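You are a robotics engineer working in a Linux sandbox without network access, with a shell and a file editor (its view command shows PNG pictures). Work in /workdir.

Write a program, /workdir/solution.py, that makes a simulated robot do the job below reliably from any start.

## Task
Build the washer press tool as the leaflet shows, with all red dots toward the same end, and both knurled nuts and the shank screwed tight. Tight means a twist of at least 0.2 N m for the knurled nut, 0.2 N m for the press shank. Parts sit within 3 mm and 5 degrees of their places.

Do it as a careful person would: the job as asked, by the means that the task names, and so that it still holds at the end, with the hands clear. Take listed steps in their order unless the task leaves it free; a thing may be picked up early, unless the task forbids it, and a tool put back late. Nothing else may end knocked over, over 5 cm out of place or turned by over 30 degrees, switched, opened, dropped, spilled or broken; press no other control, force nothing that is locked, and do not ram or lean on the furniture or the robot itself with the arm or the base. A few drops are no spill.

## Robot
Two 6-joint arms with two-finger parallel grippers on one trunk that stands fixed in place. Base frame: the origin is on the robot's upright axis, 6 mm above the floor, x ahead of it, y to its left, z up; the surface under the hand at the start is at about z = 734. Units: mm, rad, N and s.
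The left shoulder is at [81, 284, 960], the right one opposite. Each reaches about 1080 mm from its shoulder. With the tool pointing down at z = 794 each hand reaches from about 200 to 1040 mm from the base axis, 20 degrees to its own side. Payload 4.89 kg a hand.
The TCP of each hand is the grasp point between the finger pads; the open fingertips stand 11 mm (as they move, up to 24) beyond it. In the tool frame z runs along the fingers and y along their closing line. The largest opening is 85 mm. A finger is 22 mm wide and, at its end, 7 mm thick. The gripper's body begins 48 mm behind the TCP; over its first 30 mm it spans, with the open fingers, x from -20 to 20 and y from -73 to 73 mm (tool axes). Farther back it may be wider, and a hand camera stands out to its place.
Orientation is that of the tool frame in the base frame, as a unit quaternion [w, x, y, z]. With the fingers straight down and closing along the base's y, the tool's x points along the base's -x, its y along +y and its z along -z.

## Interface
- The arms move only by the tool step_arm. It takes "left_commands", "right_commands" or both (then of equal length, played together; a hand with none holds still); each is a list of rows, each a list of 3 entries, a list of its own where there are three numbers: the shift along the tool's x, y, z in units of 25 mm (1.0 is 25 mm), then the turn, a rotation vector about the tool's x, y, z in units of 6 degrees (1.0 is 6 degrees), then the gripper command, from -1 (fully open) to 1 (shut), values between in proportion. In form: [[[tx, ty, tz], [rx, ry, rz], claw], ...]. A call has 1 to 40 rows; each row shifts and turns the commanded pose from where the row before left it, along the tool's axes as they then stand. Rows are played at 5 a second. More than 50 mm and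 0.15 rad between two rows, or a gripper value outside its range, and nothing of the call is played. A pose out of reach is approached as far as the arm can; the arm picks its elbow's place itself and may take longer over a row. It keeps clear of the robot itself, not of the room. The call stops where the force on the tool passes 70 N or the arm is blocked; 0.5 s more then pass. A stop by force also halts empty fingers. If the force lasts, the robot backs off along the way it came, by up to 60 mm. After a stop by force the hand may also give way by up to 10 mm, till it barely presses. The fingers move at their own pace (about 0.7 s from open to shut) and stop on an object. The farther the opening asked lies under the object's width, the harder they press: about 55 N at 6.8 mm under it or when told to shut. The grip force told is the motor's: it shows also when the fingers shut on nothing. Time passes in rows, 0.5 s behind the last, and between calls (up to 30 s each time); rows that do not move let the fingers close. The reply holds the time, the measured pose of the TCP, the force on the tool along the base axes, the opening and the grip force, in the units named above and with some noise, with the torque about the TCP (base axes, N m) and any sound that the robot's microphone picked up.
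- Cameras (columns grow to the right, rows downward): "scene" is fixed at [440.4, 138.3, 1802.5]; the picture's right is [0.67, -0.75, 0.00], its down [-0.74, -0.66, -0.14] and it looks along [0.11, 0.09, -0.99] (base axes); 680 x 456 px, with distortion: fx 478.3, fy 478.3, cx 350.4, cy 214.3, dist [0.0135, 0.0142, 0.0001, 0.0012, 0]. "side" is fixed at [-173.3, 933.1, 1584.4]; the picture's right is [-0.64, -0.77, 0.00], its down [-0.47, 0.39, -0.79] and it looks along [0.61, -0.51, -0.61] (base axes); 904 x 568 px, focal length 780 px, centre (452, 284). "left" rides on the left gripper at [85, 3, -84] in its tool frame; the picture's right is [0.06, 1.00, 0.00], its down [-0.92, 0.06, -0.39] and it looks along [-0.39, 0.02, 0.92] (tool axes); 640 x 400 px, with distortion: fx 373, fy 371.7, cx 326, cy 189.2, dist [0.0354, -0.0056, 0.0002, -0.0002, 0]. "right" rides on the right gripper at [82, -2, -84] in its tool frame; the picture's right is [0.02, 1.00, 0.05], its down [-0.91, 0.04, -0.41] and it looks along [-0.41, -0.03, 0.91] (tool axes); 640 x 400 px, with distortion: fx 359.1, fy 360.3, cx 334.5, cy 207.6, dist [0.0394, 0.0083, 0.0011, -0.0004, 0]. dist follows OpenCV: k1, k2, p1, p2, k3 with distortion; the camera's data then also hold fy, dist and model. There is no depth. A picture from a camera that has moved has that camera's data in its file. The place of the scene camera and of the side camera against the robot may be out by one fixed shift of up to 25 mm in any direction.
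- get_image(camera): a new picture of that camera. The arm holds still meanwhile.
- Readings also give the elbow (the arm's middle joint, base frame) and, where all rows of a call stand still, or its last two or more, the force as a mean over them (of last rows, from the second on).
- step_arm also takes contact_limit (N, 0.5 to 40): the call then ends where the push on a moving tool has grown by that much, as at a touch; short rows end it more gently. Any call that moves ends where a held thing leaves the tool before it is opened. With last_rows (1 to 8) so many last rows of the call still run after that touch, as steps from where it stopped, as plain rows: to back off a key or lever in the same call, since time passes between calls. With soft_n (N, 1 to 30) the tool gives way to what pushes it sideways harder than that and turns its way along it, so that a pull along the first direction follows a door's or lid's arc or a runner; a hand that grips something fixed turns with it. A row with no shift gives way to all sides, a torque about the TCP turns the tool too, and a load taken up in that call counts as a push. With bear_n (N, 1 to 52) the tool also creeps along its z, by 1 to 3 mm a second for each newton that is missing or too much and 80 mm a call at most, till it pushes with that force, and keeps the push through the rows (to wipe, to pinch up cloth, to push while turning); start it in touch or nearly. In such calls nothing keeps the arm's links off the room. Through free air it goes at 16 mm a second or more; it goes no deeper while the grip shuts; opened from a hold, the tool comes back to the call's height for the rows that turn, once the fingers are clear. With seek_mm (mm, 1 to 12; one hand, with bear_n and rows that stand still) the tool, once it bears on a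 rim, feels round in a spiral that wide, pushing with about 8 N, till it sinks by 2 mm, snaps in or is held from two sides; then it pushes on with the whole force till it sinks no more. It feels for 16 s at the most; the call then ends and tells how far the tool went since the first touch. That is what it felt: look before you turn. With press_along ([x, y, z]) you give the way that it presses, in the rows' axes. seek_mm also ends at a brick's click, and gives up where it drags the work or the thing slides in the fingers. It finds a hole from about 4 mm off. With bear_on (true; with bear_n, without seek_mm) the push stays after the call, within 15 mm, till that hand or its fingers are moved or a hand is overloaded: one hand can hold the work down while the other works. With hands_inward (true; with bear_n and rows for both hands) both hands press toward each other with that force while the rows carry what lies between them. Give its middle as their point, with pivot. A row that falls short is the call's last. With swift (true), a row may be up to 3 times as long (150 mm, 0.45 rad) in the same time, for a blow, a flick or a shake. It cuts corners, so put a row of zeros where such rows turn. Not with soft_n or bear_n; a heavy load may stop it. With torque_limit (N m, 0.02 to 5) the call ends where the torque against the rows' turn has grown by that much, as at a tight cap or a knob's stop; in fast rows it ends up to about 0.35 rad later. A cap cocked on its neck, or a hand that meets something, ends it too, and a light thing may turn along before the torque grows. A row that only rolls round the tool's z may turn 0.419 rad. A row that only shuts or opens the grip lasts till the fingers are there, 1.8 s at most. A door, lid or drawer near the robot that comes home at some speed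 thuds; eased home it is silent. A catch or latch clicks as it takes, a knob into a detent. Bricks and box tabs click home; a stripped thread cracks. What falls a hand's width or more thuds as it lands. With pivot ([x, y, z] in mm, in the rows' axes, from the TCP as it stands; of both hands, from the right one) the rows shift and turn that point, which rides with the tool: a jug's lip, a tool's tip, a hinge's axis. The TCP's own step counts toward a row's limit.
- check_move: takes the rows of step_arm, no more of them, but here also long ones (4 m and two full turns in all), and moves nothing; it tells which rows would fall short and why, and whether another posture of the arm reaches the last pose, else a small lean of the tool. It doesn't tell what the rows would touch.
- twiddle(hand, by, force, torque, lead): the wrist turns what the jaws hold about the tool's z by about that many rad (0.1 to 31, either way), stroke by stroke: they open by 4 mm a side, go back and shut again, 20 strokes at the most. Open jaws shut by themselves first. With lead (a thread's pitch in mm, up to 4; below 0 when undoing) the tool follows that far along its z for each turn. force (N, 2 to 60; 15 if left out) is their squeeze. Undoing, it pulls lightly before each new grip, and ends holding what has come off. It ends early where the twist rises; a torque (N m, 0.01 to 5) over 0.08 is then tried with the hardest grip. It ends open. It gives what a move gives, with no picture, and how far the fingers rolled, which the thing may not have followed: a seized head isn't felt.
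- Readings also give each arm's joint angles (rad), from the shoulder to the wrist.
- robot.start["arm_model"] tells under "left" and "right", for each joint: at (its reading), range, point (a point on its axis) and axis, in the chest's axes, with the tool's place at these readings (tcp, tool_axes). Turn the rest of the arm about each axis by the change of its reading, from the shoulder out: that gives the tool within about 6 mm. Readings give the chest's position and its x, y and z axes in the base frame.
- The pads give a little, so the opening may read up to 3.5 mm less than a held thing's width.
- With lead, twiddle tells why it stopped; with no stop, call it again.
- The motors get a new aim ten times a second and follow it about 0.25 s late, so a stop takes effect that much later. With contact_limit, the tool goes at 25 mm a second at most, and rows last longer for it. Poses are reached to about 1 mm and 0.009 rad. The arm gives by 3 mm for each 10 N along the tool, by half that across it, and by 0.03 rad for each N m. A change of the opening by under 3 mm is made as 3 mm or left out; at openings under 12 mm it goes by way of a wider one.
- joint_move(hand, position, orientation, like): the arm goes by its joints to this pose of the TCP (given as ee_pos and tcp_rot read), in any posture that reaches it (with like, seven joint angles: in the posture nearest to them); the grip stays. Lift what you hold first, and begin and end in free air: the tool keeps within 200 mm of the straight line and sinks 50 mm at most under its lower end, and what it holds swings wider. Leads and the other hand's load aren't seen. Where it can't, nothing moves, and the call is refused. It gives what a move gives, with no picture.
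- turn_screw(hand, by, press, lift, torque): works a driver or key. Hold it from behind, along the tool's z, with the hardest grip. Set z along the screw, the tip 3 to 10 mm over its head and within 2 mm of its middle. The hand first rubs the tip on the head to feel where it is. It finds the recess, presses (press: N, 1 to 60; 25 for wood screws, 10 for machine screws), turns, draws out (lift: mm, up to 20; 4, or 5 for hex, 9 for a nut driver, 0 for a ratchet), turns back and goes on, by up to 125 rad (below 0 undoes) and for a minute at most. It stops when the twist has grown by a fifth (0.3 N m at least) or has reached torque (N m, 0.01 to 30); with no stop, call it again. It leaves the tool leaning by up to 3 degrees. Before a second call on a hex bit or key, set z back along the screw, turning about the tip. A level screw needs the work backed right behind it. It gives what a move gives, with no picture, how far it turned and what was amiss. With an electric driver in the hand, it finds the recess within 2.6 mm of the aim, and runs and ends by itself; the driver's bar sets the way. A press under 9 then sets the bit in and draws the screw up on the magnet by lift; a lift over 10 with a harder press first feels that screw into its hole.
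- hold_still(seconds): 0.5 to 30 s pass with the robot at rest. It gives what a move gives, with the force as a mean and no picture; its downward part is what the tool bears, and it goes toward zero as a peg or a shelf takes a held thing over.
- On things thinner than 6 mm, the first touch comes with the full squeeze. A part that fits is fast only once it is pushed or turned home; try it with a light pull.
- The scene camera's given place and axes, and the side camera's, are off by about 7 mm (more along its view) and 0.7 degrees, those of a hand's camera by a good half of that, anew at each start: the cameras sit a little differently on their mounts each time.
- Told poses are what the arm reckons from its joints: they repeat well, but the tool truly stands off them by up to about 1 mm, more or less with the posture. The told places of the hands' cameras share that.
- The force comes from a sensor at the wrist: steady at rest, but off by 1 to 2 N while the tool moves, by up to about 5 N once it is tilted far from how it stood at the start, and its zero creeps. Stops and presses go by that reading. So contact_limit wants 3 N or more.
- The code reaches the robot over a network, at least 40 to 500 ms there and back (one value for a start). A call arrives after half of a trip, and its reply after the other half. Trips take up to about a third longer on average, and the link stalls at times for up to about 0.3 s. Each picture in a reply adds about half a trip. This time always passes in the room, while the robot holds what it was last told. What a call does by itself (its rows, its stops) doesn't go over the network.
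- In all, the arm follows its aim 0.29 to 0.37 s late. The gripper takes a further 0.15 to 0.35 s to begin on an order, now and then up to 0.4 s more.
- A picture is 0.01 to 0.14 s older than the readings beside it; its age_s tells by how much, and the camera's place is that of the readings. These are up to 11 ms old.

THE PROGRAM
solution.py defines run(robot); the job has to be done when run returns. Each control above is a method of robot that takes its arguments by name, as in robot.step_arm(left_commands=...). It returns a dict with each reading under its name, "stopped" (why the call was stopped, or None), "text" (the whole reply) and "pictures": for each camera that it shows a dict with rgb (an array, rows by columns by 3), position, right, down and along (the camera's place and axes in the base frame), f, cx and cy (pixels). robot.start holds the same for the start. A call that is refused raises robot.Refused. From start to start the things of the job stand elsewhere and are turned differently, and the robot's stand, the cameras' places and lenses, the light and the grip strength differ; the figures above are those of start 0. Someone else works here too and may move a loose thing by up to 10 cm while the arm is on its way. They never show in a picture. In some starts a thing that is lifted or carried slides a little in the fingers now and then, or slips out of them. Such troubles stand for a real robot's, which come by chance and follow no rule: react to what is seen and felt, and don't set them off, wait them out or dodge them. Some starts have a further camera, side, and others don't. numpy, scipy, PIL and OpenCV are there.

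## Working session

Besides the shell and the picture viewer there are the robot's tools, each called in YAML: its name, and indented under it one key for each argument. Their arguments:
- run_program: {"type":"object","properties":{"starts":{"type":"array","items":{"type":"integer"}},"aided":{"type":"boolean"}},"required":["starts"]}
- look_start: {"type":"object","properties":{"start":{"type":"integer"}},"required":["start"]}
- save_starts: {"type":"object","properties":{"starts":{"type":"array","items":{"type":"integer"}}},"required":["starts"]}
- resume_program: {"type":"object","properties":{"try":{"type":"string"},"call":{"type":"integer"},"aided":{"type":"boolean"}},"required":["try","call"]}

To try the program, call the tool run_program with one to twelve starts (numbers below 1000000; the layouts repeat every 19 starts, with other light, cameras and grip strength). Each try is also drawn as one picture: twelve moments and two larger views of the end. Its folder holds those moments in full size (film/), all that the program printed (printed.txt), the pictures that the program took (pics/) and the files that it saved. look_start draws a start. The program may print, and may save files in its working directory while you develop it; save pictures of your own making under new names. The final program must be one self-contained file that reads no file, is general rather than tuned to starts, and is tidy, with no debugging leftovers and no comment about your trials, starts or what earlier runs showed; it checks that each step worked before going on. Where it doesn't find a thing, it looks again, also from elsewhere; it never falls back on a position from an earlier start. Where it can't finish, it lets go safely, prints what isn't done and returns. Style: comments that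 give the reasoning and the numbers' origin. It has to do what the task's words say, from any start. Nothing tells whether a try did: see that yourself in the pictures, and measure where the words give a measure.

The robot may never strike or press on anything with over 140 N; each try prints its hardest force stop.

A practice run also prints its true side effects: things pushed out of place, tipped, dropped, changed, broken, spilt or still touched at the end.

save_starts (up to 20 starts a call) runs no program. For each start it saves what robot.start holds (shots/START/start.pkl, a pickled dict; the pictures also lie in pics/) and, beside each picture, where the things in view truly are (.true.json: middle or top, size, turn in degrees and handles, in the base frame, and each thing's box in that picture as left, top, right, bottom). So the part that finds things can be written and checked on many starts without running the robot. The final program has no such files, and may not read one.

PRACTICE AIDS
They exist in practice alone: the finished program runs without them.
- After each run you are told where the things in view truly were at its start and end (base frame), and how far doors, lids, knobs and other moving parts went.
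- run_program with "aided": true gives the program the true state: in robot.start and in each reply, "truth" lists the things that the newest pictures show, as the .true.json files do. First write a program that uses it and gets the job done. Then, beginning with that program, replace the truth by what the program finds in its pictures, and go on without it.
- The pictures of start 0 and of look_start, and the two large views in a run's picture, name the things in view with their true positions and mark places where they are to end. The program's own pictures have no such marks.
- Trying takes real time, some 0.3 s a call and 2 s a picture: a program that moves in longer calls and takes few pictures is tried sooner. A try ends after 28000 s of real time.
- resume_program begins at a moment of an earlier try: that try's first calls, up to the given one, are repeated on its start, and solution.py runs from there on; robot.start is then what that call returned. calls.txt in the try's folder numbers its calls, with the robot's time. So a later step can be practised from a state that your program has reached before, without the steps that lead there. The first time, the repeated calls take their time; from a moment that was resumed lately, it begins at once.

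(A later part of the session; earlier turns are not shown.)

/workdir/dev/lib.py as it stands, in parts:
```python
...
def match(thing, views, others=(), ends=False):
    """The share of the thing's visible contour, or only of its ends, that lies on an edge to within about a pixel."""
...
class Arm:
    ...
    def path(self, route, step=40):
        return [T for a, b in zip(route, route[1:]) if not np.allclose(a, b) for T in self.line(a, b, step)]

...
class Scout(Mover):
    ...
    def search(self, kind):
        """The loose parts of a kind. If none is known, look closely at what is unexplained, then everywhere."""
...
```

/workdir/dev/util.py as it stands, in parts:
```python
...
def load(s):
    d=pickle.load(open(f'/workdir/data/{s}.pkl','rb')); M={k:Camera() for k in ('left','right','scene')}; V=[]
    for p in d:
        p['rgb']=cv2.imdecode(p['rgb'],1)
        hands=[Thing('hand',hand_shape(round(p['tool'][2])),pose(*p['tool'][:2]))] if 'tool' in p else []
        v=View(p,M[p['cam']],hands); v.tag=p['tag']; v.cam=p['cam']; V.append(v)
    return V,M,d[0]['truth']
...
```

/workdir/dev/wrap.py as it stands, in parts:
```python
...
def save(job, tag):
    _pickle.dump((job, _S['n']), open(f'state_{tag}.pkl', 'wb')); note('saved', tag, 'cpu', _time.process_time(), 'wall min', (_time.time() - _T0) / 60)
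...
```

run_program:
  starts: [125,126,127,128,129,130,131,132,133,134,135,136]

```text
start 125: the program ran to its end; ended at 5657 s after 2291 calls; force stops 0; side effects: none; picture: runs/034_start125/film.png
truly, at the start (base frame, mm): press tool bolster middle [662.0, -76.0, 781.0], turned -106.0 degrees; die plate middle [667.0, 223.0, 775.0], turned -105.0 degrees; stripper plate middle [640.0, 119.0, 773.0], turned -105.0 degrees; punch plate middle [819.0, 196.0, 772.0], turned -96.0 degrees; backing plate middle [535.0, -22.0, 758.0], turned 24.0 degrees; locating dowel middle [479.0, -364.0, 786.0], turned -142.0 degrees; small die ring middle [686.0, -263.0, 757.0], turned -57.0 degrees; strip guide middle [574.0, 130.0, 772.0], turned 90.0 degrees; guide pillar middle [704.0, -357.0, 819.0], turned 100.0 degrees; urethane spring middle [837.0, -42.0, 780.0], turned 129.0 degrees; small punch middle [612.0, -518.0, 794.0], turned -113.0 degrees; locating dowel middle [465.0, -397.0, 786.0], turned 107.0 degrees; large die ring middle [811.0, -512.0, 757.0], turned 99.0 degrees; strip guide middle [529.0, 137.0, 772.0], turned -90.0 degrees; guide pillar middle [706.0, -421.0, 819.0], turned -65.0 degrees; urethane spring middle [657.0, -412.0, 793.0], turned -91.0 degrees
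truly, at the end (base frame, mm): press tool bolster middle [663.0, -76.0, 781.0], turned -106.0 degrees; die plate middle [663.0, -76.0, 779.0], turned -106.0 degrees; stripper plate middle [663.0, -76.0, 800.0], turned -106.0 degrees; punch plate middle [664.0, -74.0, 857.0], turned -106.0 degrees; backing plate middle [566.0, -244.0, 758.0], turned 15.0 degrees; locating dowel middle [673.0, -115.0, 784.0], turned -119.0 degrees; small die ring middle [668.0, -58.0, 779.0], turned -70.0 degrees; strip guide middle [643.0, -70.0, 791.0], turned 74.0 degrees; guide pillar middle [682.0, -11.0, 811.0], turned 134.0 degrees; urethane spring middle [682.0, -12.0, 803.0], turned 170.0 degrees; small punch middle [669.0, -57.0, 829.0], turned -16.0 degrees; locating dowel middle [653.0, -37.0, 784.0], turned 151.0 degrees; large die ring middle [658.0, -94.0, 779.0], turned 102.0 degrees; strip guide middle [683.0, -82.0, 791.0], turned -107.0 degrees; guide pillar middle [645.0, -139.0, 811.0], turned -41.0 degrees; urethane spring middle [645.0, -139.0, 803.0], turned -115.0 degrees
Not finished: the backing plate swings in the fingers; not in place: backing plate, shank.

start 126: the program ran to its end; ended at 1966 s after 761 calls; force stops 0; side effects: none; picture: runs/034_start126/film.png
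truly, at the start (base frame, mm): press tool bolster middle [712.0, 147.0, 765.0], turned -70.0 degrees; die plate middle [696.0, 478.0, 763.0], turned -82.0 degrees; stripper plate middle [711.0, 362.0, 762.0], turned -82.0 degrees; punch plate middle [869.0, 494.0, 763.0], turned -107.0 degrees; backing plate middle [571.0, 216.0, 744.0], turned 31.0 degrees; locating dowel middle [619.0, -66.0, 769.0], turned -111.0 degrees; small die ring middle [566.0, -34.0, 743.0], turned -178.0 degrees; strip guide middle [640.0, 358.0, 761.0], turned -82.0 degrees; guide pillar middle [789.0, -40.0, 799.0], turned 104.0 degrees; urethane spring middle [625.0, -310.0, 764.0], turned 111.0 degrees; small punch middle [773.0, -217.0, 777.0], turned 99.0 degrees; locating dowel middle [634.0, -138.0, 769.0], turned -135.0 degrees; large die ring middle [607.0, 126.0, 743.0], turned 82.0 degrees; strip guide middle [589.0, 351.0, 761.0], turned -82.0 degrees; guide pillar middle [807.0, -90.0, 799.0], turned -19.0 degrees; urethane spring middle [761.0, -125.0, 776.0], turned 106.0 degrees
truly, at the end (base frame, mm): press tool bolster middle [710.0, 147.0, 765.0], turned -72.0 degrees; die plate middle [710.0, 147.0, 763.0], turned -72.0 degrees; stripper plate middle [710.0, 147.0, 782.0], turned -72.0 degrees; punch plate middle [710.0, 147.0, 833.0], turned -72.0 degrees; backing plate middle [711.0, 147.0, 838.0], turned -71.0 degrees; locating dowel middle [738.0, 123.0, 767.0], turned -102.0 degrees; small die ring middle [705.0, 163.0, 763.0], turned 174.0 degrees; strip guide middle [728.0, 153.0, 774.0], turned -72.0 degrees; guide pillar middle [729.0, 90.0, 792.0], turned 108.0 degrees; urethane spring middle [730.0, 90.0, 785.0], turned 108.0 degrees; small punch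 middle [705.0, 163.0, 809.0], turned -162.0 degrees; locating dowel middle [683.0, 170.0, 767.0], turned -137.0 degrees; large die ring middle [716.0, 131.0, 763.0], turned 67.0 degrees; strip guide middle [693.0, 140.0, 774.0], turned -72.0 degrees; guide pillar middle [691.0, 204.0, 792.0], turned 19.0 degrees; urethane spring middle [691.0, 204.0, 785.0], turned 124.0 degrees
The washer press tool is built.

start 127: the program ran to its end; ended at 1985 s after 754 calls; force stops 0; side effects: none; picture: runs/034_start127/film.png
truly, at the start (base frame, mm): press tool bolster middle [773.0, 30.0, 765.0], turned -93.0 degrees; die plate middle [779.0, 374.0, 762.0], turned -85.0 degrees; stripper plate middle [766.0, 268.0, 760.0], turned -97.0 degrees; punch plate middle [854.0, 320.0, 768.0], turned 88.0 degrees; backing plate middle [704.0, 452.0, 751.0], turned 152.0 degrees; locating dowel middle [644.0, -181.0, 769.0], turned 106.0 degrees; small die ring middle [630.0, -30.0, 743.0], turned -87.0 degrees; strip guide middle [695.0, 282.0, 759.0], turned -97.0 degrees; guide pillar middle [855.0, -165.0, 799.0], turned 131.0 degrees; urethane spring middle [580.0, -22.0, 764.0], turned -167.0 degrees; small punch middle [745.0, -325.0, 776.0], turned 61.0 degrees; locating dowel middle [638.0, -220.0, 769.0], turned -83.0 degrees; large die ring middle [574.0, -257.0, 743.0], turned 56.0 degrees; strip guide middle [644.0, 289.0, 759.0], turned -97.0 degrees; guide pillar middle [836.0, -264.0, 799.0], turned -91.0 degrees; urethane spring middle [786.0, -224.0, 775.0], turned 139.0 degrees
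truly, at the end (base frame, mm): press tool bolster middle [773.0, 30.0, 765.0], turned -94.0 degrees; die plate middle [773.0, 30.0, 763.0], turned -94.0 degrees; stripper plate middle [773.0, 30.0, 782.0], turned -94.0 degrees; punch plate middle [773.0, 30.0, 833.0], turned -93.0 degrees; backing plate middle [773.0, 30.0, 837.0], turned -93.0 degrees; locating dowel middle [756.0, 62.0, 767.0], turned 121.0 degrees; small die ring middle [774.0, 47.0, 763.0], turned -56.0 degrees; strip guide middle [791.0, 29.0, 773.0], turned 86.0 degrees; guide pillar middle [769.0, -29.0, 791.0], turned 132.0 degrees; urethane spring middle [770.0, -29.0, 785.0], turned -161.0 degrees; locating dowel middle [790.0, -2.0, 767.0], turned -71.0 degrees; large die ring middle [772.0, 13.0, 763.0], turned 100.0 degrees; strip guide middle [754.0, 32.0, 773.0], turned 86.0 degrees; guide pillar middle [776.0, 90.0, 791.0], turned -68.0 degrees; urethane spring middle [776.0, 91.0, 785.0], turned 114.0 degrees; large punch middle [772.0, 13.0, 808.0], turned 79.0 degrees
The washer press tool is built.

start 128: the program ran to its end; ended at 1950 s after 795 calls; force stops 0; side effects: none; picture: runs/034_start128/film.png
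truly, at the start (base frame, mm): press tool bolster middle [755.0, 135.0, 763.0], turned -81.0 degrees; die plate middle [700.0, 469.0, 758.0], turned -21.0 degrees; stripper plate middle [759.0, 367.0, 756.0], turned 161.0 degrees; punch plate middle [870.0, 186.0, 753.0], turned -88.0 degrees; backing plate middle [577.0, 500.0, 747.0], turned 168.0 degrees; locating dowel middle [650.0, -91.0, 767.0], turned 154.0 degrees; small die ring middle [635.0, -166.0, 751.0], turned 87.0 degrees; strip guide middle [684.0, 335.0, 755.0], turned -61.0 degrees; guide pillar middle [864.0, -72.0, 800.0], turned -11.0 degrees; urethane spring middle [625.0, -25.0, 762.0], turned -167.0 degrees; small punch middle [793.0, -229.0, 775.0], turned -98.0 degrees; locating dowel middle [659.0, -172.0, 767.0], turned 179.0 degrees; large die ring middle [844.0, -330.0, 738.0], turned 1.0 degrees; strip guide middle [640.0, 310.0, 755.0], turned -61.0 degrees; guide pillar middle [848.0, -169.0, 800.0], turned -38.0 degrees; urethane spring middle [771.0, -152.0, 774.0], turned 25.0 degrees
truly, at the end (base frame, mm): press tool bolster middle [758.0, 138.0, 763.0], turned -84.0 degrees; die plate middle [758.0, 138.0, 761.0], turned -84.0 degrees; stripper plate middle [759.0, 138.0, 782.0], turned -84.0 degrees; punch plate middle [758.0, 137.0, 838.0], turned -83.0 degrees; backing plate middle [758.0, 137.0, 842.0], turned -83.0 degrees; locating dowel middle [783.0, 106.0, 765.0], turned 171.0 degrees; small die ring middle [756.0, 156.0, 761.0], turned 71.0 degrees; strip guide middle [738.0, 136.0, 772.0], turned -84.0 degrees; guide pillar middle [751.0, 203.0, 792.0], turned 14.0 degrees; urethane spring middle [766.0, 71.0, 785.0], turned -158.0 degrees; small punch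 middle [756.0, 156.0, 811.0], turned 1.0 degrees; locating dowel middle [734.0, 169.0, 765.0], turned -154.0 degrees; large die ring middle [760.0, 119.0, 761.0], turned 21.0 degrees; strip guide middle [779.0, 140.0, 772.0], turned -84.0 degrees; guide pillar middle [766.0, 72.0, 792.0], turned -17.0 degrees; urethane spring middle [751.0, 203.0, 785.0], turned 43.0 degrees
The washer press tool is built.

start 129: the program ran to its end; ended at 1870 s after 736 calls; force stops 0; side effects: none; picture: runs/034_start129/film.png
truly, at the start (base frame, mm): press tool bolster middle [716.0, -28.0, 765.0], turned -89.0 degrees; die plate middle [772.0, 203.0, 763.0], turned 32.0 degrees; stripper plate middle [724.0, 322.0, 761.0], turned 46.0 degrees; punch plate middle [911.0, 241.0, 756.0], turned 100.0 degrees; backing plate middle [612.0, 343.0, 755.0], turned 109.0 degrees; locating dowel middle [547.0, -240.0, 769.0], turned -117.0 degrees; small die ring middle [462.0, -305.0, 742.0], turned 15.0 degrees; strip guide middle [694.0, 201.0, 760.0], turned -82.0 degrees; guide pillar middle [748.0, -279.0, 800.0], turned 41.0 degrees; urethane spring middle [750.0, -220.0, 764.0], turned 128.0 degrees; small punch middle [632.0, -415.0, 776.0], turned -110.0 degrees; locating dowel middle [532.0, -294.0, 769.0], turned -10.0 degrees; large die ring middle [499.0, -128.0, 742.0], turned -78.0 degrees; strip guide middle [646.0, 195.0, 760.0], turned -82.0 degrees; guide pillar middle [725.0, -353.0, 800.0], turned 112.0 degrees; urethane spring middle [675.0, -343.0, 775.0], turned 179.0 degrees
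truly, at the end (base frame, mm): press tool bolster middle [716.0, -28.0, 765.0], turned -91.0 degrees; die plate middle [716.0, -28.0, 763.0], turned -91.0 degrees; stripper plate middle [716.0, -28.0, 782.0], turned -91.0 degrees; punch plate middle [716.0, -28.0, 835.0], turned -90.0 degrees; backing plate middle [716.0, -28.0, 839.0], turned -90.0 degrees; locating dowel middle [697.0, 4.0, 767.0], turned -109.0 degrees; small die ring middle [716.0, -11.0, 763.0], turned 66.0 degrees; strip guide middle [697.0, -28.0, 774.0], turned -91.0 degrees; guide pillar middle [716.0, -90.0, 792.0], turned 68.0 degrees; urethane spring middle [716.0, 34.0, 785.0], turned 98.0 degrees; small punch middle [716.0, -11.0, 809.0], turned -20.0 degrees; locating dowel middle [734.0, -60.0, 767.0], turned 9.0 degrees; large die ring middle [715.0, -46.0, 763.0], turned -101.0 degrees; strip guide middle [735.0, -28.0, 774.0], turned -91.0 degrees; guide pillar middle [716.0, 34.0, 792.0], turned 135.0 degrees; urethane spring middle [715.0, -90.0, 785.0], turned 170.0 degrees
The washer press tool is built.

start 130: the program ran to its end; ended at 2022 s after 828 calls; force stops 0; side effects: none; picture: runs/034_start130/film.png
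truly, at the start (base frame, mm): press tool bolster middle [858.0, 22.0, 766.0], turned -83.0 degrees; die plate middle [781.0, 353.0, 761.0], turned -88.0 degrees; stripper plate middle [786.0, 237.0, 759.0], turned -88.0 degrees; punch plate middle [939.0, 352.0, 764.0], turned -73.0 degrees; backing plate middle [659.0, 418.0, 751.0], turned 50.0 degrees; locating dowel middle [727.0, -214.0, 771.0], turned 153.0 degrees; small die ring middle [755.0, 32.0, 742.0], turned -147.0 degrees; strip guide middle [713.0, 256.0, 758.0], turned 89.0 degrees; guide pillar middle [958.0, -198.0, 803.0], turned -49.0 degrees; urethane spring middle [875.0, -414.0, 778.0], turned -170.0 degrees; small punch middle [902.0, -358.0, 779.0], turned 148.0 degrees; locating dowel middle [725.0, -282.0, 771.0], turned -158.0 degrees; large die ring middle [838.0, -404.0, 754.0], turned -156.0 degrees; strip guide middle [662.0, 238.0, 758.0], turned -88.0 degrees; guide pillar middle [971.0, -276.0, 803.0], turned -97.0 degrees; urethane spring middle [856.0, -298.0, 778.0], turned 163.0 degrees
truly, at the end (base frame, mm): press tool bolster middle [846.0, 30.0, 766.0], turned -92.0 degrees; die plate middle [846.0, 30.0, 764.0], turned -92.0 degrees; stripper plate middle [846.0, 30.0, 785.0], turned -92.0 degrees; punch plate middle [846.0, 30.0, 841.0], turned -91.0 degrees; backing plate middle [846.0, 30.0, 845.0], turned -90.0 degrees; locating dowel middle [827.0, 65.0, 769.0], turned 171.0 degrees; small die ring middle [847.0, 49.0, 764.0], turned -135.0 degrees; strip guide middle [826.0, 31.0, 776.0], turned 88.0 degrees; guide pillar middle [848.0, 95.0, 795.0], turned -24.0 degrees; urethane spring middle [848.0, 95.0, 788.0], turned 158.0 degrees; small punch middle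 [846.0, 48.0, 814.0], turned -113.0 degrees; locating dowel middle [865.0, -4.0, 769.0], turned -140.0 degrees; large die ring middle [845.0, 12.0, 764.0], turned -146.0 degrees; strip guide middle [866.0, 30.0, 776.0], turned -92.0 degrees; guide pillar middle [845.0, -35.0, 795.0], turned -77.0 degrees; urethane spring middle [845.0, -35.0, 788.0], turned 151.0 degrees
The washer press tool is built.

start 131: the program ran to its end; ended at 2430 s after 837 calls; force stops 0; side effects: none; picture: runs/034_start131/film.png
truly, at the start (base frame, mm): press tool bolster middle [859.0, -46.0, 777.0], turned -65.0 degrees; die plate middle [878.0, 282.0, 772.0], turned -84.0 degrees; stripper plate middle [891.0, 164.0, 770.0], turned -84.0 degrees; punch plate middle [1038.0, 316.0, 773.0], turned 116.0 degrees; backing plate middle [710.0, -20.0, 753.0], turned -142.0 degrees; locating dowel middle [686.0, -229.0, 781.0], turned -11.0 degrees; small die ring middle [686.0, -144.0, 752.0], turned 28.0 degrees; strip guide middle [824.0, 163.0, 769.0], turned -84.0 degrees; guide pillar middle [911.0, -280.0, 814.0], turned 31.0 degrees; urethane spring middle [719.0, -196.0, 776.0], turned -103.0 degrees; small punch middle [813.0, -436.0, 789.0], turned 99.0 degrees; locating dowel middle [689.0, -292.0, 781.0], turned -98.0 degrees; large die ring middle [622.0, -412.0, 752.0], turned 40.0 degrees; strip guide middle [777.0, 158.0, 769.0], turned -84.0 degrees; guide pillar middle [903.0, -316.0, 814.0], turned 166.0 degrees; urethane spring middle [834.0, -359.0, 788.0], turned -30.0 degrees
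truly, at the end (base frame, mm): press tool bolster middle [848.0, -51.0, 777.0], turned -56.0 degrees; die plate middle [847.0, -50.0, 775.0], turned -56.0 degrees; stripper plate middle [848.0, -51.0, 796.0], turned -56.0 degrees; punch plate middle [848.0, -51.0, 852.0], turned -57.0 degrees; backing plate middle [848.0, -51.0, 856.0], turned -57.0 degrees; locating dowel middle [812.0, -34.0, 779.0], turned -7.0 degrees; small die ring middle [837.0, -35.0, 775.0], turned 79.0 degrees; strip guide middle [831.0, -62.0, 786.0], turned -56.0 degrees; guide pillar middle [811.0, 5.0, 806.0], turned 124.0 degrees; urethane spring middle [884.0, -106.0, 799.0], turned -97.0 degrees; small punch middle [838.0, -35.0, 824.0], turned 56.0 degrees; locating dowel middle [884.0, -67.0, 779.0], turned -83.0 degrees; large die ring middle [858.0, -66.0, 775.0], turned 81.0 degrees; strip guide middle [865.0, -39.0, 786.0], turned -56.0 degrees; guide pillar middle [884.0, -106.0, 806.0], turned -180.0 degrees; urethane spring middle [811.0, 4.0, 799.0], turned -6.0 degrees
The washer press tool is built.

start 132: the program ran to its end; ended at 1907 s after 754 calls; force stops 0; side effects: none; picture: runs/034_start132/film.png
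truly, at the start (base frame, mm): press tool bolster middle [825.0, 23.0, 770.0], turned -68.0 degrees; die plate middle [837.0, 363.0, 764.0], turned -95.0 degrees; stripper plate middle [823.0, 251.0, 762.0], turned 83.0 degrees; punch plate middle [935.0, 326.0, 771.0], turned -80.0 degrees; backing plate middle [753.0, 400.0, 758.0], turned -154.0 degrees; locating dowel middle [697.0, -230.0, 774.0], turned -115.0 degrees; small die ring middle [928.0, -430.0, 745.0], turned -151.0 degrees; strip guide middle [762.0, 240.0, 761.0], turned -88.0 degrees; guide pillar middle [899.0, -230.0, 807.0], turned 11.0 degrees; urethane spring middle [952.0, -52.0, 769.0], turned 70.0 degrees; small punch middle [847.0, -338.0, 783.0], turned 11.0 degrees; locating dowel middle [691.0, -259.0, 774.0], turned -159.0 degrees; large die ring middle [831.0, -196.0, 758.0], turned 122.0 degrees; strip guide middle [714.0, 247.0, 761.0], turned 112.0 degrees; guide pillar middle [903.0, -302.0, 807.0], turned 134.0 degrees; urethane spring middle [865.0, -268.0, 782.0], turned 12.0 degrees
truly, at the end (base frame, mm): press tool bolster middle [824.0, 23.0, 770.0], turned -69.0 degrees; die plate middle [824.0, 23.0, 768.0], turned -69.0 degrees; stripper plate middle [824.0, 23.0, 789.0], turned -69.0 degrees; punch plate middle [824.0, 23.0, 845.0], turned -70.0 degrees; backing plate middle [824.0, 23.0, 850.0], turned -70.0 degrees; locating dowel middle [856.0, -1.0, 772.0], turned -143.0 degrees; small die ring middle [817.0, 40.0, 768.0], turned -56.0 degrees; strip guide middle [805.0, 16.0, 779.0], turned 111.0 degrees; guide pillar middle [801.0, 85.0, 799.0], turned 36.0 degrees; urethane spring middle [801.0, 85.0, 792.0], turned 52.0 degrees; small punch middle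 [818.0, 40.0, 818.0], turned -42.0 degrees; locating dowel middle [793.0, 48.0, 772.0], turned -178.0 degrees; large die ring middle [831.0, 6.0, 768.0], turned 129.0 degrees; strip guide middle [844.0, 31.0, 779.0], turned 111.0 degrees; guide pillar middle [847.0, -39.0, 799.0], turned 156.0 degrees; urethane spring middle [847.0, -39.0, 792.0], turned 12.0 degrees
The washer press tool is built.

start 133: the program ran to its end; ended at 1985 s after 722 calls; force stops 0; side effects: none; picture: runs/034_start133/film.png
truly, at the start (base frame, mm): press tool bolster middle [648.0, 178.0, 765.0], turned -94.0 degrees; die plate middle [569.0, 524.0, 762.0], turned -43.0 degrees; stripper plate middle [653.0, 446.0, 760.0], turned 50.0 degrees; punch plate middle [712.0, 583.0, 763.0], turned 131.0 degrees; backing plate middle [442.0, 466.0, 754.0], turned 137.0 degrees; locating dowel middle [592.0, -17.0, 770.0], turned -148.0 degrees; small die ring middle [569.0, -4.0, 753.0], turned 141.0 degrees; strip guide middle [604.0, 401.0, 759.0], turned -43.0 degrees; guide pillar middle [795.0, 27.0, 803.0], turned 144.0 degrees; urethane spring middle [547.0, 209.0, 765.0], turned 67.0 degrees; small punch middle [732.0, -125.0, 778.0], turned 85.0 degrees; locating dowel middle [578.0, -43.0, 770.0], turned 171.0 degrees; large die ring middle [532.0, 75.0, 741.0], turned -24.0 degrees; strip guide middle [571.0, 366.0, 759.0], turned -43.0 degrees; guide pillar middle [804.0, -13.0, 803.0], turned -23.0 degrees; urethane spring middle [746.0, -34.0, 777.0], turned -145.0 degrees
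truly, at the end (base frame, mm): press tool bolster middle [647.0, 180.0, 765.0], turned -97.0 degrees; die plate middle [647.0, 180.0, 764.0], turned -97.0 degrees; stripper plate middle [647.0, 180.0, 784.0], turned -97.0 degrees; punch plate middle [648.0, 180.0, 841.0], turned -98.0 degrees; backing plate middle [647.0, 180.0, 845.0], turned -98.0 degrees; locating dowel middle [664.0, 144.0, 768.0], turned -144.0 degrees; small die ring middle [650.0, 198.0, 764.0], turned -165.0 degrees; strip guide middle [627.0, 183.0, 775.0], turned -97.0 degrees; guide pillar middle [639.0, 115.0, 795.0], turned 149.0 degrees; urethane spring middle [639.0, 114.0, 787.0], turned 49.0 degrees; small punch middle [650.0, 198.0, 813.0], turned 154.0 degrees; locating dowel middle [631.0, 217.0, 768.0], turned -166.0 degrees; large die ring middle [645.0, 162.0, 764.0], turned -12.0 degrees; strip guide middle [668.0, 178.0, 775.0], turned -97.0 degrees; guide pillar middle [656.0, 246.0, 795.0], turned -7.0 degrees; urethane spring middle [656.0, 246.0, 787.0], turned -154.0 degrees
The washer press tool is built.

start 134: the program ran to its end; ended at 2288 s after 975 calls; force stops 0; side effects: none; picture: runs/034_start134/film.png
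truly, at the start (base frame, mm): press tool bolster middle [802.0, 0.0, 776.0], turned -72.0 degrees; die plate middle [798.0, 336.0, 771.0], turned -54.0 degrees; stripper plate middle [749.0, 234.0, 769.0], turned -120.0 degrees; punch plate middle [878.0, 259.0, 778.0], turned -105.0 degrees; backing plate middle [728.0, 419.0, 765.0], turned 105.0 degrees; locating dowel middle [682.0, -235.0, 781.0], turned -103.0 degrees; small die ring middle [630.0, -64.0, 752.0], turned -152.0 degrees; strip guide middle [689.0, 274.0, 768.0], turned -120.0 degrees; guide pillar middle [906.0, -247.0, 814.0], turned 33.0 degrees; urethane spring middle [783.0, -217.0, 788.0], turned 148.0 degrees; small punch middle [839.0, -413.0, 789.0], turned 93.0 degrees; locating dowel middle [684.0, -288.0, 781.0], turned -178.0 degrees; large die ring middle [941.0, -235.0, 764.0], turned 173.0 degrees; strip guide middle [645.0, 300.0, 768.0], turned -120.0 degrees; guide pillar middle [891.0, -296.0, 814.0], turned -37.0 degrees; urethane spring middle [819.0, -319.0, 788.0], turned 8.0 degrees
truly, at the end (base frame, mm): press tool bolster middle [805.0, 1.0, 776.0], turned -74.0 degrees; die plate middle [805.0, 1.0, 774.0], turned -74.0 degrees; stripper plate middle [805.0, 1.0, 795.0], turned -74.0 degrees; punch plate middle [805.0, 1.0, 851.0], turned -73.0 degrees; backing plate middle [805.0, 1.0, 856.0], turned -76.0 degrees; locating dowel middle [775.0, 28.0, 779.0], turned -87.0 degrees; small die ring middle [800.0, 19.0, 774.0], turned -150.0 degrees; strip guide middle [785.0, -5.0, 786.0], turned 106.0 degrees; guide pillar middle [786.0, 64.0, 805.0], turned 61.0 degrees; urethane spring middle [785.0, 64.0, 798.0], turned 132.0 degrees; small punch middle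 [800.0, 19.0, 824.0], turned -118.0 degrees; locating dowel middle [834.0, -26.0, 779.0], turned -162.0 degrees; large die ring middle [810.0, -17.0, 774.0], turned -174.0 degrees; strip guide middle [825.0, 6.0, 786.0], turned 107.0 degrees; guide pillar middle [824.0, -63.0, 805.0], turned -29.0 degrees; urethane spring middle [824.0, -62.0, 798.0], turned 3.0 degrees
The washer press tool is built.

start 135: the program ran to its end; ended at 2126 s after 745 calls; force stops 0; side effects: none; picture: runs/034_start135/film.png
truly, at the start (base frame, mm): press tool bolster middle [737.0, -49.0, 773.0], turned -77.0 degrees; die plate middle [699.0, 278.0, 768.0], turned -94.0 degrees; stripper plate middle [692.0, 168.0, 766.0], turned -94.0 degrees; punch plate middle [867.0, 245.0, 770.0], turned 118.0 degrees; backing plate middle [562.0, 13.0, 749.0], turned -21.0 degrees; locating dowel middle [585.0, -246.0, 777.0], turned -110.0 degrees; small die ring middle [539.0, -378.0, 748.0], turned -177.0 degrees; strip guide middle [620.0, 177.0, 765.0], turned -94.0 degrees; guide pillar middle [819.0, -285.0, 810.0], turned -46.0 degrees; urethane spring middle [619.0, -432.0, 784.0], turned -166.0 degrees; small punch middle [729.0, -446.0, 785.0], turned 20.0 degrees; locating dowel middle [592.0, -285.0, 777.0], turned -80.0 degrees; large die ring middle [781.0, -439.0, 761.0], turned -40.0 degrees; strip guide middle [569.0, 180.0, 765.0], turned -94.0 degrees; guide pillar middle [794.0, -363.0, 810.0], turned 83.0 degrees; urethane spring middle [722.0, -335.0, 784.0], turned -30.0 degrees
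truly, at the end (base frame, mm): press tool bolster middle [736.0, -49.0, 773.0], turned -77.0 degrees; die plate middle [737.0, -49.0, 771.0], turned -77.0 degrees; stripper plate middle [737.0, -49.0, 792.0], turned -77.0 degrees; punch plate middle [736.0, -49.0, 848.0], turned -76.0 degrees; backing plate middle [736.0, -49.0, 852.0], turned -76.0 degrees; locating dowel middle [709.0, -20.0, 775.0], turned -97.0 degrees; small die ring middle [732.0, -31.0, 771.0], turned -150.0 degrees; strip guide middle [716.0, -54.0, 782.0], turned -77.0 degrees; guide pillar middle [752.0, -113.0, 802.0], turned -33.0 degrees; urethane spring middle [721.0, 16.0, 795.0], turned -146.0 degrees; small punch middle [732.0, -31.0, 821.0], turned 130.0 degrees; locating dowel middle [764.0, -77.0, 775.0], turned -68.0 degrees; large die ring middle [741.0, -67.0, 771.0], turned -47.0 degrees; strip guide middle [757.0, -44.0, 782.0], turned -77.0 degrees; guide pillar middle [721.0, 15.0, 802.0], turned 117.0 degrees; urethane spring middle [751.0, -113.0, 795.0], turned -38.0 degrees
The washer press tool is built.

start 136: the program ran to its end; ended at 1930 s after 797 calls; force stops 0; side effects: press nut1 on the floor; picture: runs/034_start136/film.png
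truly, at the start (base frame, mm): press tool bolster middle [691.0, 71.0, 761.0], turned -87.0 degrees; die plate middle [593.0, 350.0, 758.0], turned -84.0 degrees; stripper plate middle [604.0, 239.0, 756.0], turned -84.0 degrees; punch plate middle [720.0, 310.0, 764.0], turned 116.0 degrees; backing plate middle [541.0, 448.0, 739.0], turned 7.0 degrees; locating dowel middle [587.0, -205.0, 765.0], turned 171.0 degrees; small die ring middle [856.0, -128.0, 738.0], turned 123.0 degrees; strip guide middle [535.0, 237.0, 755.0], turned -84.0 degrees; guide pillar middle [755.0, -185.0, 796.0], turned -145.0 degrees; urethane spring middle [818.0, -75.0, 761.0], turned -78.0 degrees; small punch middle [759.0, -314.0, 773.0], turned -125.0 degrees; locating dowel middle [575.0, -261.0, 765.0], turned 145.0 degrees; large die ring middle [881.0, -275.0, 738.0], turned -12.0 degrees; strip guide middle [485.0, 233.0, 755.0], turned -84.0 degrees; guide pillar middle [805.0, -228.0, 796.0], turned 162.0 degrees; urethane spring middle [730.0, -236.0, 772.0], turned 169.0 degrees
truly, at the end (base frame, mm): press tool bolster middle [691.0, 71.0, 761.0], turned -87.0 degrees; die plate middle [691.0, 71.0, 760.0], turned -87.0 degrees; stripper plate middle [691.0, 71.0, 779.0], turned -88.0 degrees; punch plate middle [720.0, 310.0, 764.0], turned 116.0 degrees; backing plate middle [541.0, 448.0, 739.0], turned 7.0 degrees; locating dowel middle [712.0, 40.0, 763.0], turned -167.0 degrees; small die ring middle [690.0, 89.0, 760.0], turned 166.0 degrees; strip guide middle [672.0, 70.0, 770.0], turned -87.0 degrees; guide pillar middle [755.0, -185.0, 796.0], turned -145.0 degrees; urethane spring middle [818.0, -75.0, 761.0], turned -78.0 degrees; small punch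 middle [759.0, -314.0, 773.0], turned -125.0 degrees; locating dowel middle [670.0, 102.0, 763.0], turned 178.0 degrees; large die ring middle [691.0, 53.0, 760.0], turned -12.0 degrees; strip guide middle [710.0, 72.0, 770.0], turned -88.0 degrees; guide pillar middle [805.0, -228.0, 796.0], turned 162.0 degrees; urethane spring middle [730.0, -236.0, 772.0], turned 169.0 degrees
Not finished: no nut is in sight; not in place: nut, pillar, pillar, spring, spring, punch plate, large punch, small punch, backing plate, shank.
```

```bash
cd /workdir && cmp dev/final.py solution.py && echo "solution.py = final build that ran" ; ls runs/034_start126; head -c 1200 runs/034_start126/calls.txt; echo; for s in $(seq 125 136); do d=runs/034_start$s; echo "== $s: left-the-tool $(grep -ci 'left the tool' $d/calls.txt) thud $(grep -ci thud $d/calls.txt) crack $(grep -ci crack $d/calls.txt) twiddle $(grep -c twiddle $d/calls.txt) | $(tail -n 3 $d/printed.txt | tr '\n' ' ' | cut -c1-200)"; done; grep twiddle runs/034_start127/calls.txt | cut -c1-330
```

```text
solution.py = final build that ran
calls.txt
film
film.png
pics
printed.txt
solution.py
1 2.9 s step_arm
2 7.1 s step_arm
3 7.1 s get_image
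4 11.6 s step_arm
5 11.7 s get_image
6 14.7 s step_arm
7 14.8 s get_image
8 17.7 s step_arm
9 17.8 s get_image
10 21.4 s step_arm
11 21.5 s get_image
12 25.0 s step_arm
13 25.1 s get_image
14 28.7 s step_arm
15 28.8 s get_image
16 32.4 s step_arm
17 32.4 s get_image
18 35.4 s step_arm
19 35.5 s get_image
20 38.5 s step_arm
21 38.5 s get_image
22 40.5 s step_arm
23 40.6 s get_image
24 42.4 s step_arm
25 42.5 s get_image
26 45.0 s step_arm
27 45.1 s get_image
28 47.1 s step_arm
29 47.2 s get_image
30 51.9 s step_arm
31 57.4 s step_arm
32 57.5 s get_image
33 60.5 s step_arm
34 60.5 s get_image
35 63.5 s step_arm
36 63.6 s get_image
37 67.2 s step_arm
38 67.3 s get_image
39 70.8 s step_arm
40 70.9 s get_image
41 74.5 s step_arm
42 74.6 s get_image
43 78.2 s step_arm
44 78.2 s get_image
45 81.2 s step_arm
46 81.3 s get_image
47 84.3 s step_arm
48 84.4 s get_image
49 86.3 s step_arm
50 86.4 s get_image
51 88.0 s step_arm
52 88.1 s get_image
53 90.7 s step_arm
54 90.7 s get_image
55 92.5 s step_arm
56 92.6 s get_image
57 95.9 s step_arm
58 96.0 s get_image
59 98.0 s step_arm
60 98.1 s get_image
61 99.8 s step_arm
62 99.9 s get_image
63 1
== 125: left-the-tool 0 thud 0 crack 0 twiddle 13 | Not finished: the backing plate swings in the fingers; not in place: backing plate, shank. 
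== 126: left-the-tool 0 thud 0 crack 0 twiddle 11 | The washer press tool is built. 
== 127: left-the-tool 0 thud 0 crack 0 twiddle 11 | The washer press tool is built. 
== 128: left-the-tool 0 thud 0 crack 0 twiddle 9 | The washer press tool is built. 
== 129: left-the-tool 0 thud 0 crack 0 twiddle 11 | The washer press tool is built. 
== 130: left-the-tool 0 thud 0 crack 0 twiddle 11 | The washer press tool is built. 
== 131: left-the-tool 0 thud 0 crack 0 twiddle 15 | The washer press tool is built. 
== 132: left-the-tool 0 thud 0 crack 0 twiddle 11 | The washer press tool is built. 
== 133: left-the-tool 0 thud 0 crack 0 twiddle 9 | The washer press tool is built. 
== 134: left-the-tool 0 thud 0 crack 0 twiddle 11 | The washer press tool is built. 
== 135: left-the-tool 0 thud 0 crack 0 twiddle 13 | The washer press tool is built. 
== 136: left-the-tool 0 thud 0 crack 0 twiddle 4 | Not finished: no nut is in sight; not in place: nut, pillar, pillar, spring, spring, punch plate, large punch, small punch, backing plate, shank. 
396 820.1 s twiddle
398 886.9 s twiddle
400 924.4 s twiddle
402 938.7 s twiddle
466 1137.9 s twiddle
468 1203.7 s twiddle
470 1241.5 s twiddle
472 1255.9 s twiddle
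737 1876.2 s twiddle
739 1938.0 s twiddle
741 1952.7 s twiddle
```

View /workdir/runs/034_start125/film.png

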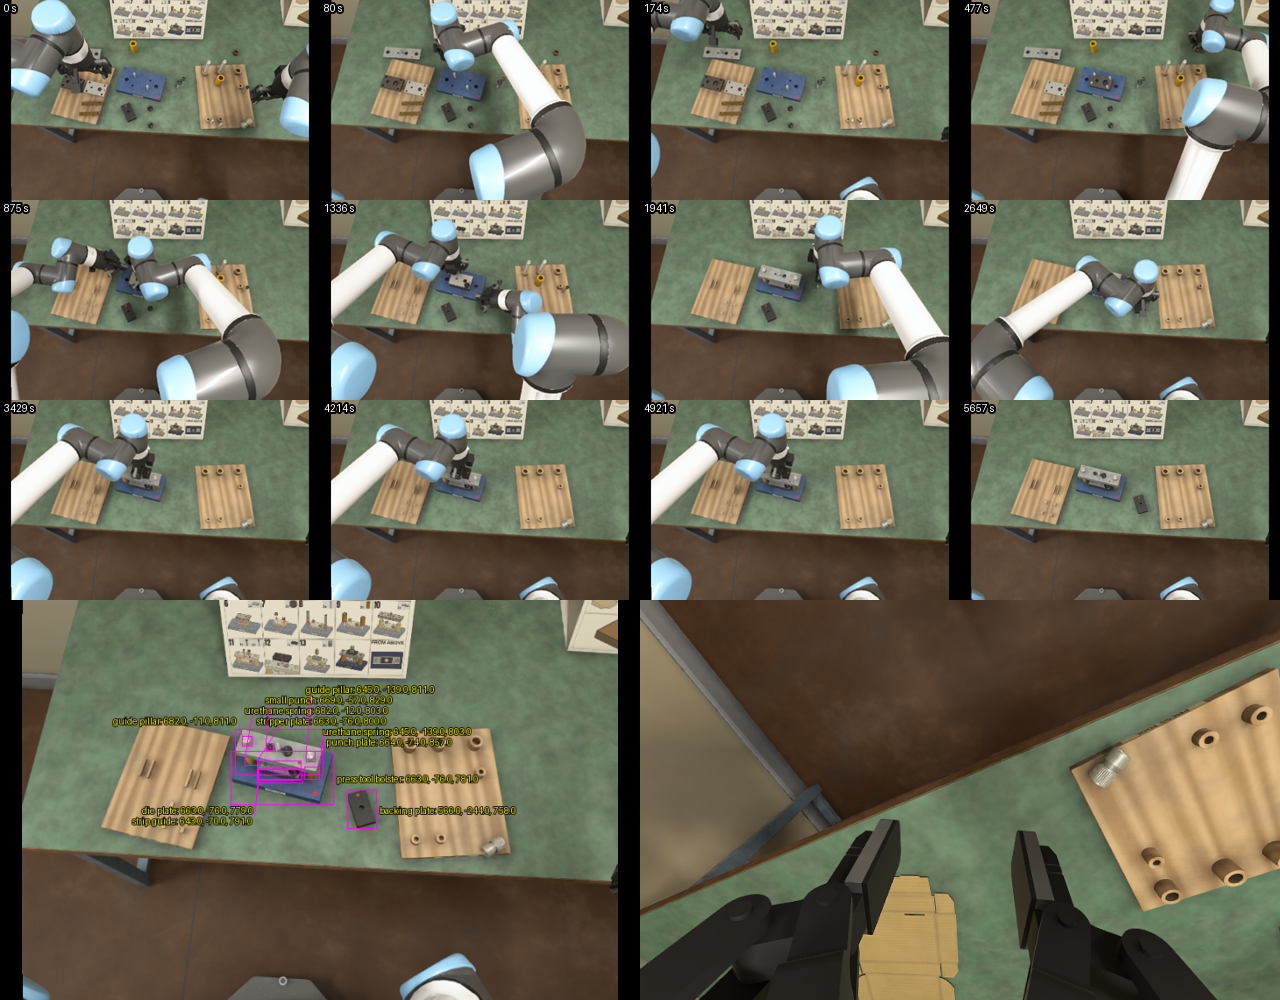

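View /workdir/runs/034_start136/film.png

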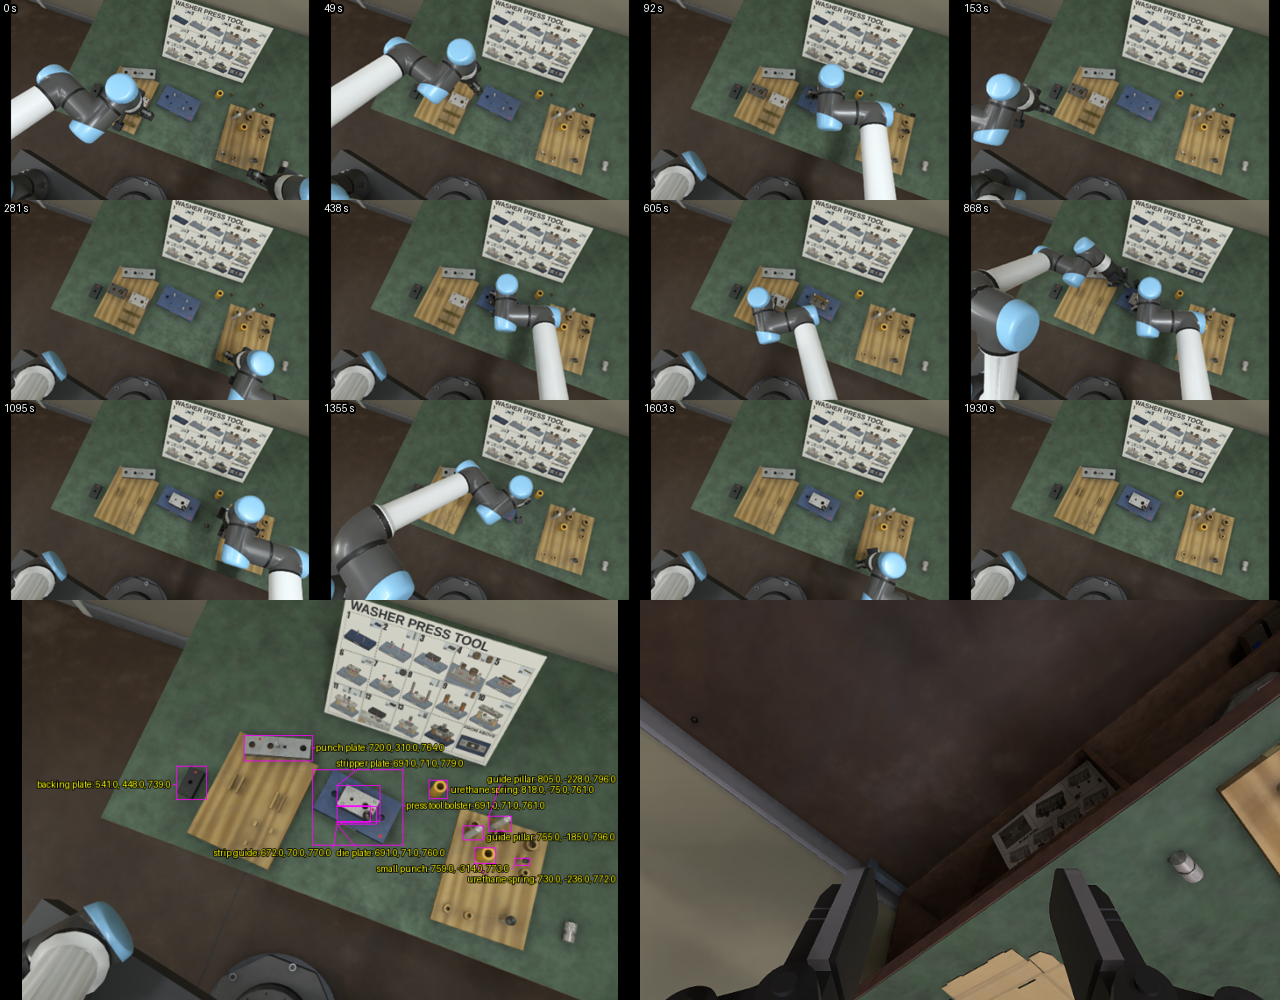

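```bash
cd /workdir && ls runs/034_start127/film; ls runs/034_start127/pics | tail -8; ls runs/034_start125/pics | wc -l; ls runs/034_start125/pics | tail -4; ls runs/034_start136/pics | tail -4; grep twiddle runs/034_start136/calls.txt
timeout 100 python3 - <<'E'
import glob,re,os,json
import numpy as np
from PIL import Image, ImageDraw
ends={125:(663,-76,857),126:(710,147,833),127:(773,30,833),128:(758,138,838),129:(716,-28,835),130:(846,30,841),131:(848,-51,852),132:(824,23,845),133:(647,180,841),134:(805,1,851),135:(736,-49,848),136:(691,71,790)}
W=400
M=Image.new('RGB',(4*W,3*W))
for i,(s,p) in enumerate(ends.items()):
    fs=[f for f in glob.glob(f'runs/034_start{s}/pics/*') if re.search(r'(left|right)\.(png|jpg)$',f)]
    fs.sort(key=lambda f:int(re.match(r'\d+',os.path.basename(f)).group()))
    done=False
    for f in fs[::-1]:
        j=os.path.splitext(f)[0]+'.json'
        if not os.path.exists(j): continue
        c=json.load(open(j))
        d=np.array(p)-np.array([0,0,15])-np.array(c['position'])
        z=d@np.array(c['along'])
        if z<80 or z>450: continue
        u=c['cx']+c['f']*(d@np.array(c['right']))/z; v=c['cy']+c['f']*(d@np.array(c['down']))/z
        if 150<u<500 and 70<v<290:
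            r=min(200,c['f']*115/z)
            im=Image.open(f).convert('RGB').crop((int(u-r),int(v-r),int(u+r),int(v+r))).resize((W,W),Image.LANCZOS)
            ImageDraw.Draw(im).text((4,4),f'{s} {os.path.basename(f)} of {os.path.basename(fs[-1])}',fill=(255,255,0))
            M.paste(im,(i%4*W,i//4*W)); done=True; break
    print(s,done,len(fs))
M.save('/tmp/ends034.png')
E
```

```text
00_0s.png
01_47s.png
02_88s.png
03_145s.png
04_271s.png
05_423s.png
06_587s.png
07_887s.png
08_1138s.png
09_1409s.png
10_1648s.png
11_1985s.png
809_right.json
809_right.png
811_right.json
811_right.png
814_right.json
814_right.png
816_right.json
816_right.png
1044
993_left.json
993_left.png
995_left.json
995_left.png
857_left.json
857_left.png
859_left.json
859_left.png
406 867.9 s twiddle
408 936.3 s twiddle
410 985.2 s twiddle
412 999.6 s twiddle
125 True 519
126 True 213
127 True 214
128 True 237
129 True 202
130 True 215
131 True 232
132 True 214
133 True 199
134 True 257
135 True 209
136 True 301
```

View /tmp/ends034.png

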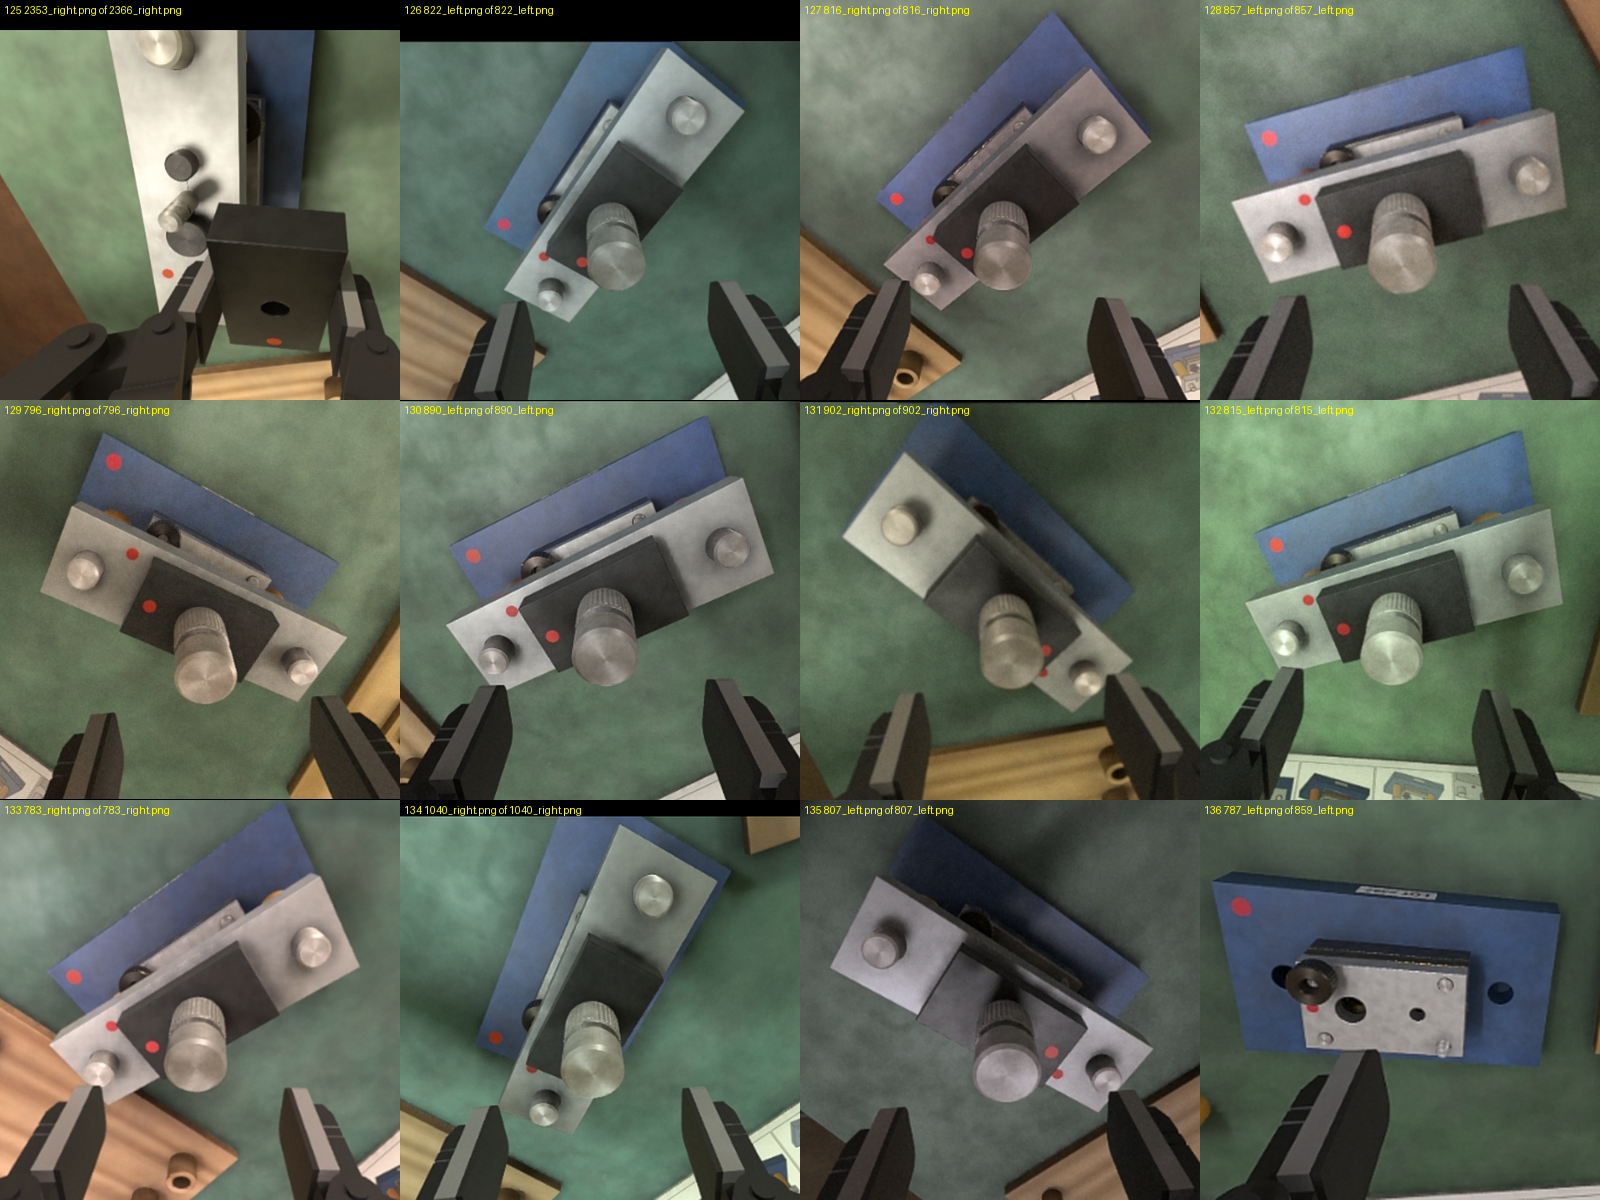

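```bash
cd /workdir && cmp solution.py runs/034_start135/solution.py && echo "solution.py is the one that ran" && timeout 60 python3 - <<'E'
import glob,re,os
from PIL import Image, ImageDraw
def num(f): return int(re.match(r'\d+',os.path.basename(f)).group())
def sheet(s,lo,hi,n,out):
    fs=sorted([f for f in glob.glob(f'runs/034_start{s}/pics/*.png') if re.search('left|right',os.path.basename(f)) and lo<=num(f)<=hi],key=num)
    if len(fs)>n: fs=[fs[int(i*len(fs)/n)] for i in range(n)]
    M=Image.new('RGB',(7*272,((len(fs)+6)//7)*170))
    for i,f in enumerate(fs):
        im=Image.open(f).convert('RGB').resize((272,170),Image.LANCZOS)
        ImageDraw.Draw(im).text((3,3),os.path.basename(f),fill=(255,255,0))
        M.paste(im,(i%7*272,i//7*170))
    M.save(out)
sheet(136,470,640,56,'/tmp/s136.png')
sheet(134,200,1040,70,'/tmp/s134.png')
E
```

```text
solution.py is the one that ran
```

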